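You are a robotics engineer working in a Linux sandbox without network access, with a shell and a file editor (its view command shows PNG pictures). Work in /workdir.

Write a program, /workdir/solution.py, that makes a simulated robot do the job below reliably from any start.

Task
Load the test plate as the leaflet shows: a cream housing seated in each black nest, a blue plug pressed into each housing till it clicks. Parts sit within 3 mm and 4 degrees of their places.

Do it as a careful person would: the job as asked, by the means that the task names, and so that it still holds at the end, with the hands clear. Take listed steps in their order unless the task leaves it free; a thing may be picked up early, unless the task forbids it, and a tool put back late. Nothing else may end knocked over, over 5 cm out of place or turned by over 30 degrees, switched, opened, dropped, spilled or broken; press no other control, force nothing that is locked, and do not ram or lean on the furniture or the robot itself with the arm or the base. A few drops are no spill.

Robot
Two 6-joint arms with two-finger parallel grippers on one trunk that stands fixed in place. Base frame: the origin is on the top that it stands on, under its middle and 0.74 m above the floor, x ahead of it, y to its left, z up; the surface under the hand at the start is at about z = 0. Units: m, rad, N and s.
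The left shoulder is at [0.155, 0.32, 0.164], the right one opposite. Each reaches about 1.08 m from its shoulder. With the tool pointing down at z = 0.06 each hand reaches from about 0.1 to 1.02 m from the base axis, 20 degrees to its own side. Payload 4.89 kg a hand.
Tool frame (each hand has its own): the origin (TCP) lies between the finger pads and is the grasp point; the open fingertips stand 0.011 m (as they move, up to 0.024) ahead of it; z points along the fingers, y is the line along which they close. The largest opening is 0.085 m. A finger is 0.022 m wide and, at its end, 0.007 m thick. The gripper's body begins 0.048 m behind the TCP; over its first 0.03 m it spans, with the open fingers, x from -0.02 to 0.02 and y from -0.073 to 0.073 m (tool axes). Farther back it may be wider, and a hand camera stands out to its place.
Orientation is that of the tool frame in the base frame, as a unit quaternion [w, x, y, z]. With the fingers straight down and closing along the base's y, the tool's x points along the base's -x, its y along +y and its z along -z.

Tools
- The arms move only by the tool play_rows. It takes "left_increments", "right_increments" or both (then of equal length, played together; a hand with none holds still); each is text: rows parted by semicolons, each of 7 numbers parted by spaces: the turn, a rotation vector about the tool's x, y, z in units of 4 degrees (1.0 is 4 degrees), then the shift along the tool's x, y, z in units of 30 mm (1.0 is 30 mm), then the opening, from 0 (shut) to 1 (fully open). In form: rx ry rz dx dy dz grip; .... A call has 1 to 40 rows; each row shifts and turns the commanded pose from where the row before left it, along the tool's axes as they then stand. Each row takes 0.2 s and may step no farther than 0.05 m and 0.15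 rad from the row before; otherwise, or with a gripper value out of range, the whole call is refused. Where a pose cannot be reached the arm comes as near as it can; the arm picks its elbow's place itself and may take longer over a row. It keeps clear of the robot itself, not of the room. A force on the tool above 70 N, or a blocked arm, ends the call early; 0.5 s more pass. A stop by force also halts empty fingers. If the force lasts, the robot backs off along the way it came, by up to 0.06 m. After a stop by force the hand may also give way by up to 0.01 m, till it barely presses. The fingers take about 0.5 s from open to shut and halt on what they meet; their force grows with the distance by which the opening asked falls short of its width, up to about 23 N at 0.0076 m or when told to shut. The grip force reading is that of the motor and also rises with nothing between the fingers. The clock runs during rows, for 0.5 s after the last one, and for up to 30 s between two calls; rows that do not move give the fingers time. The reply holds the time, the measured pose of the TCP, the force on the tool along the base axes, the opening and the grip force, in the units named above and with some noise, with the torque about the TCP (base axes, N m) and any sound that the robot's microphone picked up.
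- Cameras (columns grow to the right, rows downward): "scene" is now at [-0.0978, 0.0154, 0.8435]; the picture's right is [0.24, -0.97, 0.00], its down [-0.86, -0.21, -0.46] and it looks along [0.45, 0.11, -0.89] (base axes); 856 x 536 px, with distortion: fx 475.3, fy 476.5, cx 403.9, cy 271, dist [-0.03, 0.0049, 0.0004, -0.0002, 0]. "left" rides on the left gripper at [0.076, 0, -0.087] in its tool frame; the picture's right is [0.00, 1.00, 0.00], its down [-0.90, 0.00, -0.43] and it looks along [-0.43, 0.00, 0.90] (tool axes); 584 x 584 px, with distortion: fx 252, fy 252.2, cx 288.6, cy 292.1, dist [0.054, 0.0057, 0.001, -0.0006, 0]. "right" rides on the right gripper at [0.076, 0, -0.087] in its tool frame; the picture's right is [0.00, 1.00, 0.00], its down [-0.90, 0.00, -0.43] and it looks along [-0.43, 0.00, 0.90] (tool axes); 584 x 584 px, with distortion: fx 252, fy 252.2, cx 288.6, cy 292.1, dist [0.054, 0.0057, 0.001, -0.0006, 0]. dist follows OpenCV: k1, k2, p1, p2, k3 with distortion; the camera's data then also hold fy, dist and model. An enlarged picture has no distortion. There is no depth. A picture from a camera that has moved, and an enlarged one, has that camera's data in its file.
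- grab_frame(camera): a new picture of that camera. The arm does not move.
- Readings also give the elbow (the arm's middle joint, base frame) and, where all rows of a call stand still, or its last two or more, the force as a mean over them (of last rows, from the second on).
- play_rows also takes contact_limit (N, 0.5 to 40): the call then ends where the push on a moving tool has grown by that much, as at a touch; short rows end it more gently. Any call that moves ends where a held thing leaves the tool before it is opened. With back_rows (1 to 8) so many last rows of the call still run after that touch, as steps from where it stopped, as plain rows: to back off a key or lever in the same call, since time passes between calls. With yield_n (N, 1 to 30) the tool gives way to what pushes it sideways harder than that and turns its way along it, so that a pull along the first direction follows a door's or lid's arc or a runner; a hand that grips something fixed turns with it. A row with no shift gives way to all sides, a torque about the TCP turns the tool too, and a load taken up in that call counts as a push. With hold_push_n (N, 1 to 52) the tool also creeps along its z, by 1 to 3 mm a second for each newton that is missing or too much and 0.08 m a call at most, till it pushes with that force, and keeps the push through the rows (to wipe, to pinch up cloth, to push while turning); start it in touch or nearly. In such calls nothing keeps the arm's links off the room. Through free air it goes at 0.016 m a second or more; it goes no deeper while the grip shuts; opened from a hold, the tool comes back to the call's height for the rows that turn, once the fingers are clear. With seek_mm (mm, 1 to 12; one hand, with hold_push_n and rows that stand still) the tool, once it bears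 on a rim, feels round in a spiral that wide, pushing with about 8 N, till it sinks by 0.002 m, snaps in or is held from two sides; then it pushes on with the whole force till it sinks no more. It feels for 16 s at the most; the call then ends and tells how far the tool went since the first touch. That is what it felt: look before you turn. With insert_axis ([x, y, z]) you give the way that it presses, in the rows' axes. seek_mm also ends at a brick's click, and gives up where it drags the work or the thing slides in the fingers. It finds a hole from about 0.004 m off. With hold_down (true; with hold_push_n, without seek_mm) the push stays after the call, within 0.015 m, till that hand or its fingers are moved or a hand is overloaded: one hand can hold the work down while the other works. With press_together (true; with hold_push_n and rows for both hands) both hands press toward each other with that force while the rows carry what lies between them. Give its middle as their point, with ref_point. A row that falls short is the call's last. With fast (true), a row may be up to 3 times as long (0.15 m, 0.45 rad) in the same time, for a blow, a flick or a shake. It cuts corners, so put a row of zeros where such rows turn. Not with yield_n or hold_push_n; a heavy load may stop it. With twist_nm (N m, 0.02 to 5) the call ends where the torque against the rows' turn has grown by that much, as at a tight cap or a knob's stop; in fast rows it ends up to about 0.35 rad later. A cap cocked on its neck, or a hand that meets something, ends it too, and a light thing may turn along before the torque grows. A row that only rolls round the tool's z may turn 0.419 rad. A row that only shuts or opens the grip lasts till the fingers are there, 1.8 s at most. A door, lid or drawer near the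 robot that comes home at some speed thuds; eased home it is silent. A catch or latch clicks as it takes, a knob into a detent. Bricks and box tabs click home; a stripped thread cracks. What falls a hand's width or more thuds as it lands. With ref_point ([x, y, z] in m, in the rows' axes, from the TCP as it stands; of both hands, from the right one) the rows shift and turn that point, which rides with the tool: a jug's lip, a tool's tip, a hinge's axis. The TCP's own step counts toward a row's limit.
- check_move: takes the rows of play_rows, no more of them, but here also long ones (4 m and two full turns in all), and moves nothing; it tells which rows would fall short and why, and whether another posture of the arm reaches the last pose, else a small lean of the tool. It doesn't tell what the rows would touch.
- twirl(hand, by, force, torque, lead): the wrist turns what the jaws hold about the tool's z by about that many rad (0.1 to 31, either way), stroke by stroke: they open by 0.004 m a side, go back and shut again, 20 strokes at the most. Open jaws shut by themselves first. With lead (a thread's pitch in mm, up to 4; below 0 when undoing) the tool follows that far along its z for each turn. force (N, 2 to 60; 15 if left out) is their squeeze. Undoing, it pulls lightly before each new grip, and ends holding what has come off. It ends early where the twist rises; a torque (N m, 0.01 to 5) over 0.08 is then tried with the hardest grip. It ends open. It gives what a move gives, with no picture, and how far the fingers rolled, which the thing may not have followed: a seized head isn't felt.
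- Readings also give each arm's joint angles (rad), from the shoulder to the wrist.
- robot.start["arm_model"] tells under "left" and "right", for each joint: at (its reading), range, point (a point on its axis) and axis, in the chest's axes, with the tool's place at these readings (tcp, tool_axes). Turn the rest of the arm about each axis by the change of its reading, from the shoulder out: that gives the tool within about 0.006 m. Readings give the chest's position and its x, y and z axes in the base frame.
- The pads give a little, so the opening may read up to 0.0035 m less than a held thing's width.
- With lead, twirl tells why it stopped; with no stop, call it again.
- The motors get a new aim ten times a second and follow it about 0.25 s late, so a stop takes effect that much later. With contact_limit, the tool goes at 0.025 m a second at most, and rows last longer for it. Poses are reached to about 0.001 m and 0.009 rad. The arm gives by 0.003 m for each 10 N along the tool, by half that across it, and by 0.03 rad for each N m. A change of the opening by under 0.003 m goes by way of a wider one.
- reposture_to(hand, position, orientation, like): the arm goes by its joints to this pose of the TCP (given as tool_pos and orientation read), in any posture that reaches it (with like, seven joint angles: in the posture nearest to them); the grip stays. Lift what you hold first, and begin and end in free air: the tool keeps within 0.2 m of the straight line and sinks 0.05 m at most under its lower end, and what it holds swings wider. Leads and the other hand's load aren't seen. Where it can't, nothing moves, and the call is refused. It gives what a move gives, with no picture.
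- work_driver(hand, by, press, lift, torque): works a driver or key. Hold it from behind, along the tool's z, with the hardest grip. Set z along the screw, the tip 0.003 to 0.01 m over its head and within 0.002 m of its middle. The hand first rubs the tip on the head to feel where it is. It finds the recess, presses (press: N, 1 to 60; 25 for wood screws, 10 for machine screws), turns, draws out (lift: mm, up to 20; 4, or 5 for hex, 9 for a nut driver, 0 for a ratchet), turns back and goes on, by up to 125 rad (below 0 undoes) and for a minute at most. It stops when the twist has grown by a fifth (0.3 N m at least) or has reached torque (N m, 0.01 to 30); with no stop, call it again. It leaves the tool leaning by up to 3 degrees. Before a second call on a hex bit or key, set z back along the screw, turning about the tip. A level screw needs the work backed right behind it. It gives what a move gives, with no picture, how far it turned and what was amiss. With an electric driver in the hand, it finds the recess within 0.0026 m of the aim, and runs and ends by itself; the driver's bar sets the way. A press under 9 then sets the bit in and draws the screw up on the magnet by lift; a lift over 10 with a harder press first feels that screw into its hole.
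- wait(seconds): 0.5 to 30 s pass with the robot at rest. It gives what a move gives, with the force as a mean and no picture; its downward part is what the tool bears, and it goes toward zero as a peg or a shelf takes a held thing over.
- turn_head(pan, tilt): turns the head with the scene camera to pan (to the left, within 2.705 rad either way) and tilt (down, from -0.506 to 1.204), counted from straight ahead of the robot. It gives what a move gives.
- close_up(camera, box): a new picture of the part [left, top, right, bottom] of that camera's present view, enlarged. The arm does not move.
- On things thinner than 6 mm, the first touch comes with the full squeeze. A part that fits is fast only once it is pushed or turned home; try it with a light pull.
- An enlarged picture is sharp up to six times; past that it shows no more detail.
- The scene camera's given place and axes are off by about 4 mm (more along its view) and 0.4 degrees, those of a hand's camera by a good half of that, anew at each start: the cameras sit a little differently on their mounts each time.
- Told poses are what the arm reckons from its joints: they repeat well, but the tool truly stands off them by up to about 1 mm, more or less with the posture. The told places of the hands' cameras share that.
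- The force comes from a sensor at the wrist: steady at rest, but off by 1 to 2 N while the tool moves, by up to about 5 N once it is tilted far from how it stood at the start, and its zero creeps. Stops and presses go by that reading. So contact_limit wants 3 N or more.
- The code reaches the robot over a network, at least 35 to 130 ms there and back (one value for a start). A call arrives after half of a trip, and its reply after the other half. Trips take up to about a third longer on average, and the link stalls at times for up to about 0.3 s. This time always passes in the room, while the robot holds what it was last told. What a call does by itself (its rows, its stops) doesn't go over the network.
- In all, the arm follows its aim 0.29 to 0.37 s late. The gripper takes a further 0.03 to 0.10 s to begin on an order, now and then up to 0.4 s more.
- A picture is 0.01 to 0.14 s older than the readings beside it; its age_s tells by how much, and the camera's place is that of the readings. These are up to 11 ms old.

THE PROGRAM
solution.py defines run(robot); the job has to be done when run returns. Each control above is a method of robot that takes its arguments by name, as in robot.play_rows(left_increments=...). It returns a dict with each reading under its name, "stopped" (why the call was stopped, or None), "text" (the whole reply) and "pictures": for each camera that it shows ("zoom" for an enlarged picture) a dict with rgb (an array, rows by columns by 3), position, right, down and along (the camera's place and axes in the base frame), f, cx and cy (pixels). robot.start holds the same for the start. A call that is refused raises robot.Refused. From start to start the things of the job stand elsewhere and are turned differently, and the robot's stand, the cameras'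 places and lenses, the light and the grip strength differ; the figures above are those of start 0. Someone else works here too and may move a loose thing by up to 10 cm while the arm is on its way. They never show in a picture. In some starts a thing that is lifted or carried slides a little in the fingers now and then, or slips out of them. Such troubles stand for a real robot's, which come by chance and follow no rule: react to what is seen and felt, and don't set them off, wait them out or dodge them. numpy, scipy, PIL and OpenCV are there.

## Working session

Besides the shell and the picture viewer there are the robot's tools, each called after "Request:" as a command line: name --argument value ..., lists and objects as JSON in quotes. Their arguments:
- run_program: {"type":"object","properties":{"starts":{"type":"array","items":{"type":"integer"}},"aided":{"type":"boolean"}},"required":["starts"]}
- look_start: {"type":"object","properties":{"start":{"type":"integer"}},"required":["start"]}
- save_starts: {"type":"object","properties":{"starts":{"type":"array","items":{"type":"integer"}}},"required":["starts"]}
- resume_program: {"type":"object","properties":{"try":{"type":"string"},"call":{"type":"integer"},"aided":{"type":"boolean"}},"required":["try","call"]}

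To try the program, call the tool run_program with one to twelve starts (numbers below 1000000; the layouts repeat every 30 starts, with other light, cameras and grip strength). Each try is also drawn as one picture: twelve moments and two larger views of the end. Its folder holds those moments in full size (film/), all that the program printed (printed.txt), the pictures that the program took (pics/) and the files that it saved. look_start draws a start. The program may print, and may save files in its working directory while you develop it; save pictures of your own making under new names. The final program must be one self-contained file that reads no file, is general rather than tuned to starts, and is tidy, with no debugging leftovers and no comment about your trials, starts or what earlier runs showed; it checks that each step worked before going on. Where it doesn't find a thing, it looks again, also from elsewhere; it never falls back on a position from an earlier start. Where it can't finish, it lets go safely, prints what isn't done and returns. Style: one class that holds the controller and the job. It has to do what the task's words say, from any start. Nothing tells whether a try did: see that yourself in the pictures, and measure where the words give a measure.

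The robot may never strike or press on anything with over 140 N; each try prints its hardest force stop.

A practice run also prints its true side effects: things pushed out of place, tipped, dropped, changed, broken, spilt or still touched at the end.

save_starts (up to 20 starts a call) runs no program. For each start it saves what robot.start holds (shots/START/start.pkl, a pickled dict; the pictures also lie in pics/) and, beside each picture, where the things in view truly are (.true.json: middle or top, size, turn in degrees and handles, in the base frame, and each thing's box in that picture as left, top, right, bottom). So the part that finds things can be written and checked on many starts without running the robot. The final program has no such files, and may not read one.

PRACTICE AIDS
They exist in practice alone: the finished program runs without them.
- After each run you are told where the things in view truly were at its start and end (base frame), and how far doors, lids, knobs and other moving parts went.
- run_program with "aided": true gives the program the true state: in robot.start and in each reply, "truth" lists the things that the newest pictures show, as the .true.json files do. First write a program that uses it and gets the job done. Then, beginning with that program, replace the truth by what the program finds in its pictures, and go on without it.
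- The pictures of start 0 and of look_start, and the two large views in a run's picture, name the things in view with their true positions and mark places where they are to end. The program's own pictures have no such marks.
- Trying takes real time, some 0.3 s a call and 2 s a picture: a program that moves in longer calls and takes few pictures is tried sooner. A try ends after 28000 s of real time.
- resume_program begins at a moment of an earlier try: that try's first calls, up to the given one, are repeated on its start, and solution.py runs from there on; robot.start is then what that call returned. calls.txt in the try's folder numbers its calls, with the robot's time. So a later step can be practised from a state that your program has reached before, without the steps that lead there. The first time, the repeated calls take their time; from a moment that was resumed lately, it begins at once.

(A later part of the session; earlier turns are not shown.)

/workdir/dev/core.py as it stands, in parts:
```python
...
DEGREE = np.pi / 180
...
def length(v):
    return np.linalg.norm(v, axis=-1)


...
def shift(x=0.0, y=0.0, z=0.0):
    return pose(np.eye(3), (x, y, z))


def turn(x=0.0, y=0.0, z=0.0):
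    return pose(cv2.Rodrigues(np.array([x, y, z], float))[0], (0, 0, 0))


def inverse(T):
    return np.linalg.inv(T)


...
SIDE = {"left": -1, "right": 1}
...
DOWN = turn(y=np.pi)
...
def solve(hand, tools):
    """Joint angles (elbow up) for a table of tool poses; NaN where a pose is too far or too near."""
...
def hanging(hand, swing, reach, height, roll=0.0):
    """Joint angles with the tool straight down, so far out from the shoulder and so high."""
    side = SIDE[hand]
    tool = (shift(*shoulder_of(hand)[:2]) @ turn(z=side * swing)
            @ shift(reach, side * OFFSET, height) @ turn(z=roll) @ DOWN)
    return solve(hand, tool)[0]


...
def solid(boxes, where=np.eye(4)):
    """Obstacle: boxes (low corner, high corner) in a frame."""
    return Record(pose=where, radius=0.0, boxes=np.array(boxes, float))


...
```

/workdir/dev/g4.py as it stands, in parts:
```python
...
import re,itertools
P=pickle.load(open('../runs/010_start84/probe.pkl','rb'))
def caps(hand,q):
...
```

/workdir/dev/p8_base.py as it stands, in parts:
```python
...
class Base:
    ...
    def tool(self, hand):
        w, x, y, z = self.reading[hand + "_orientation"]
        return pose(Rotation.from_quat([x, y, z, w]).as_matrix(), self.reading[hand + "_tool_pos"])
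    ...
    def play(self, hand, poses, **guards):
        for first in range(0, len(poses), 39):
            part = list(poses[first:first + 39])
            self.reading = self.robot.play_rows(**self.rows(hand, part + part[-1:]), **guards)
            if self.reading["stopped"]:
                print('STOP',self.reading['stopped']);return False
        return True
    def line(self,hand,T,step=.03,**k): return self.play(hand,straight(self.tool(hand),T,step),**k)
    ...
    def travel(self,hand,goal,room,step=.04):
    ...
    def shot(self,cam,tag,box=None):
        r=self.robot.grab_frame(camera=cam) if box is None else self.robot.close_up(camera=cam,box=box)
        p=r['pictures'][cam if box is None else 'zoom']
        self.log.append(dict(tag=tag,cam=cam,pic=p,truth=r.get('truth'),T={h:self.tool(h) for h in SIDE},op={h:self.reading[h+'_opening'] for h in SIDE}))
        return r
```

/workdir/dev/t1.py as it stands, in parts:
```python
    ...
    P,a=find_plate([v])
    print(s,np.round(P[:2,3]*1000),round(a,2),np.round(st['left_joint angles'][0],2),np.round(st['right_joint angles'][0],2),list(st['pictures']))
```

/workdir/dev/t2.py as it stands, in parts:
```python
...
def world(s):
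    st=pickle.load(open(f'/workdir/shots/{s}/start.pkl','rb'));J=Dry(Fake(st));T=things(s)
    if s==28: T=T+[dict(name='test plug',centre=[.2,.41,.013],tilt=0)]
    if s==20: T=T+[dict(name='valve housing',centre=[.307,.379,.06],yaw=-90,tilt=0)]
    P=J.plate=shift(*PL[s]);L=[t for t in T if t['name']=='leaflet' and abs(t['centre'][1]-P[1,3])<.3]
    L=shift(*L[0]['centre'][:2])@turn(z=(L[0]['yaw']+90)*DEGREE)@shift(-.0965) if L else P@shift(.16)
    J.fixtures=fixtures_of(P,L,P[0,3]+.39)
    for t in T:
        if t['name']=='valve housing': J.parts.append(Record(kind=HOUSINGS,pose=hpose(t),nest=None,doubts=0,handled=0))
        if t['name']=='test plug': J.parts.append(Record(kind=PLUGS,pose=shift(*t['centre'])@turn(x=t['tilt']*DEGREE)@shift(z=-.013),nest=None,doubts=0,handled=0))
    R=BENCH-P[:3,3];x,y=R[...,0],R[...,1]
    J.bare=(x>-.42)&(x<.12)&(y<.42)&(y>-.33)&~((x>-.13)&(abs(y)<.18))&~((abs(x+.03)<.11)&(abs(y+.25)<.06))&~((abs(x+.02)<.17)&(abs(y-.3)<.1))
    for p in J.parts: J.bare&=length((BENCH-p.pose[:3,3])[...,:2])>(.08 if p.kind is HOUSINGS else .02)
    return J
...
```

View /workdir/dev/a.png

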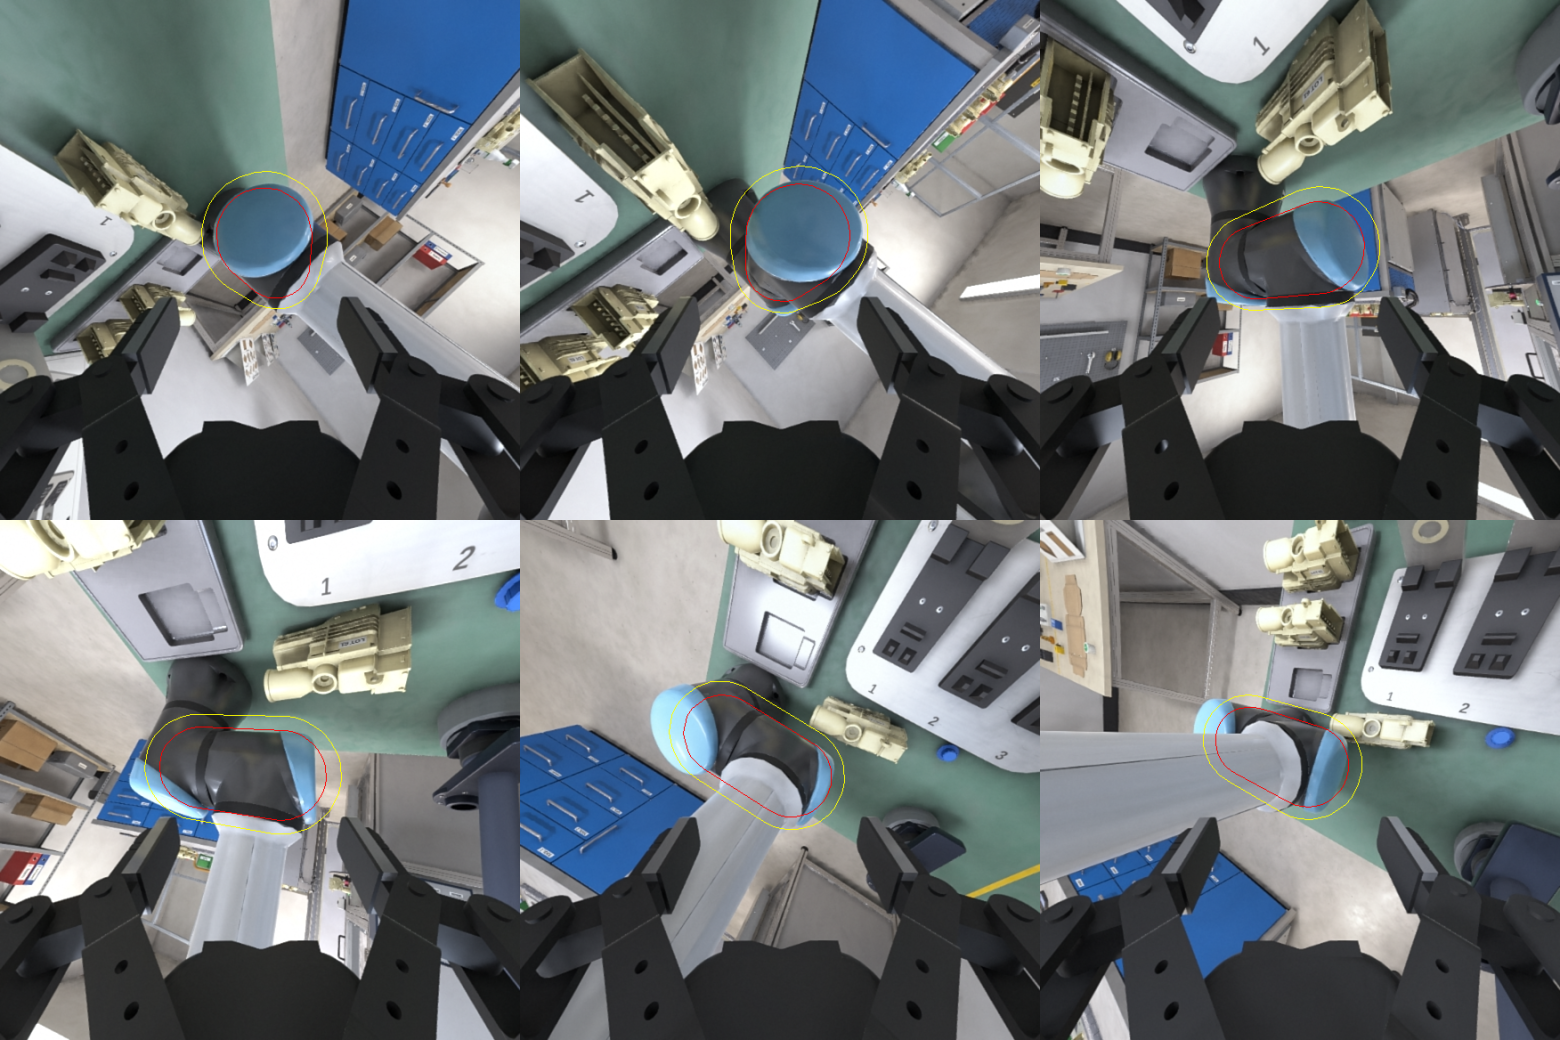

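```bash
cd /workdir/dev; cat > e12.py <<'E'
import pickle
def run(robot):
    d=Base(robot)
    room=[solid([[(.44,-2,0),(2,2,.28)],[(-2,-2,-1),(2,2,.03)],[(.7,-2,0),(2,2,2)]])]
    for h in SIDE:
        T=d.tool(h);d.line(h,shift(0,0,.4-T[2,3])@T)
    d.travel('left',hanging('left',-.8,.3,.6),room)
    def near(p):
        r=d.shot('right','x');return min([t for t in r['truth'] if t['name']=='valve housing'],key=lambda t:length(np.subtract(t['centre'],p)))
    def hp(t): return shift(*t['centre'])@turn(z=t['yaw']*DEGREE)@shift(z=-.052)
    t=[t for t in robot.start['truth'] if t['name']=='valve housing' and t['centre'][0]<.2][0]
    G=shift(-.009,0,.062)@turn(y=-15*DEGREE)@DOWN
    print(G[:3,2])
    best=None
    for flip in (0,np.pi):
        q=solve('right',hp(t)@G@turn(z=flip)@shift(z=-.12))[0];print(flip,q)
    G=G@turn(z=0)
    d.travel('right',solve('right',hp(t)@G@shift(z=-.12))[0],room);t=near(t['centre'])
    d.line('right',hp(t)@G@shift(z=-.12));d.line('right',hp(t)@G,.015);d.grip['right']=0;d.play('right',[d.tool('right')])
    d.line('right',shift(z=.09)@d.tool('right'));t=near(d.tool('right')[:3,3]);G=inverse(hp(t))@d.tool('right');print(t,d.reading['right_opening'])
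    a=-60*DEGREE;out=[]
    def at(r,z): return shift(.06,.42,z)@turn(z=a)@shift(r+.0735)@turn(z=np.pi)@G
    d.travel('right',solve('right',at(.26,.09))[0],room)
    for off,reach,z in [(0,.3,.05),(0,.3,.08),(20,.3,.05),(35,.3,.05),(50,.3,.05),(-20,.3,.05),(-35,.3,.05),(0,.65,.05),(25,.65,.05),(-25,.65,.05),(0,.3,.02),(25,.3,.02)]:
        d.travel('left',hanging('left',-(a+(90+off)*DEGREE),reach,.55),[])
        d.line('right',at(.245,z));ok=d.line('right',at(.1,z),.01,contact_limit=3)
        H=d.tool('right')@inverse(G);t=near(H[:3,3])
        out.append((d.reading['left_joint angles'],H,t,ok));print(off,reach,z,ok,round(length(H[:2,3]-(.06,.42))-.0735,4),t['centre'],t['yaw'],t['tilt'],d.reading['right_ft_force'],'short' in d.reading['text'])
        d.line('right',at(.26,z))
    pickle.dump(out,open('probe.pkl','wb'))
E
cat core.py p8_base.py e12.py > ../solution.py
```

```text
(no output)
```

Request:
run_program --starts '[24]' --aided true

```text
start 24: the program ran to its end; ended at 146 s after 66 calls; force stops 0; side effects: load housing is still touched; picture: runs/016_start24/film.png
truly, at the start (base frame, m): valve housing middle [0.083, 0.148, 0.052], turned -85.0 degrees; valve housing middle [0.34, 0.36, 0.06], turned -95.0 degrees; valve housing middle [0.436, 0.352, 0.06], turned -95.0 degrees; test plug middle [0.482, -0.15, 0.013], turned 131.0 degrees; test plug middle [0.127, -0.002, 0.013], turned -46.0 degrees; test plug middle [0.171, -0.063, 0.013], turned 8.0 degrees; leaflet middle [0.629, 0.104, 0.133], turned -89.0 degrees; pocket tray middle [0.339, 0.358, 0.011], turned -95.0 degrees; plug tray middle [0.328, -0.185, 0.006], turned -90.0 degrees
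truly, at the end (base frame, m): valve housing middle [0.228, 0.13, 0.069], turned 120.0 degrees; valve housing middle [0.34, 0.36, 0.06], turned -95.0 degrees; valve housing middle [0.436, 0.352, 0.06], turned -95.0 degrees; test plug middle [0.127, -0.002, 0.013], turned -46.0 degrees; test plug middle [0.171, -0.063, 0.013], turned 8.0 degrees; pocket tray middle [0.339, 0.358, 0.011], turned -95.0 degrees; plug tray middle [0.328, -0.185, 0.006], turned -90.0 degrees; leaflet middle [0.629, 0.104, 0.133], turned -89.0 degrees
051)) t: 12.9
left_tool_pos: [0.3657, 0.5424, 0.6001]
left_orientation: [-0.001, -0.388, 0.922, 0.0]
left_ft_force: [0.1, -0.5, 0.5]
left_wrist_torque: [0.06, -0.02, 0.03]
left_opening: 0.0853
left_gripper_
{'name': 'valve housing', 'centre': [0.083, 0.148, 0.052], 'size': [0.148, 0.052, 0.104], 'yaw': -85.0, 'tilt': 0, 'foot_top_z': [0.0, 0.105]} 0.0493
STOP stopped in row 5 (right hand): the force on the tool changed by as much as was asked; the commanded pose now lies on the row's line, as far along as the tool got
0 0.3 0.05 False 0.2127 [0.203, 0.171, 0.102] 120.0 1 [0.8, 0.4, -1.8] False
STOP stopped in row 4 (right hand): the force on the tool changed by as much as was asked; the commanded pose now lies on the row's line, as far along as the tool got
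0 0.3 0.08 False 0.2161 [0.206, 0.169, 0.133] 120.0 3 [0.4, 1.0, -2.5] False
STOP stopped in row 7 (right hand): the force on the tool changed by as much as was asked; the commanded pose now lies on the row's line, as far along as the tool got
20 0.3 0.05 False 0.1946 [0.196, 0.187, 0.101] 120.0 3 [0.9, -0.5, -2.7] False
STOP stopped in row 11 (right hand): the force on the tool changed by as much as was asked; the commanded pose now lies on the row's line, as far along as the tool got
35 0.3 0.05 False 0.1516 [0.174, 0.224, 0.102] 120.0 3 [0.2, 0.5, -2.0] False
50 0.3 0.05 True 0.1012 [0.148, 0.268, 0.102] 120.0 3 [0.9, -2.0, -2.1] False
no way
-20 0.3 0.05 True 0.1009 [0.148, 0.268, 0.102] 120.0 3 [0.8, -1.4, -2.4] False
no way
-35 0.3 0.05 True 0.1014 [0.149, 0.268, 0.102] 120.0 3 [0.8, -0.1, -1.8] False
no way
0 0.65 0.05 True 0.1011 [0.148, 0.268, 0.098] 120.0 1 [1.0, 0.5, -1.8] False
no way
25 0.65 0.05 True 0.1008 [0.147, 0.268, 0.099] 120.0 2 [0.4, 0.5, -1.7] False
no way
STOP stopped in row 16 (right hand): the force on the tool changed by as much as was asked; the commanded pose now lies on the row's line, as far along as the tool got
-25 0.65 0.05 False 0.1001 [0.148, 0.269, 0.099] 120.0 1 [1.1, -1.2, -1.8] False
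STOP stopped in row 6 (right hand): the force on the tool changed by as much as was asked; the commanded pose now lies on the row's line, as far along as the tool got
0 0.3 0.02 False 0.1976 [0.197, 0.185, 0.068] 120.0 1 [0.7, 0.3, -3.3] False
STOP stopped in row 10 (right hand): the force on the tool changed by as much as was asked; the commanded pose now lies on the row's line, as far along as the tool got
25 0.3 0.02 False 0.1638 [0.18, 0.214, 0.069] 120.0 2 [0.1, 0.9, -2.5] True
```

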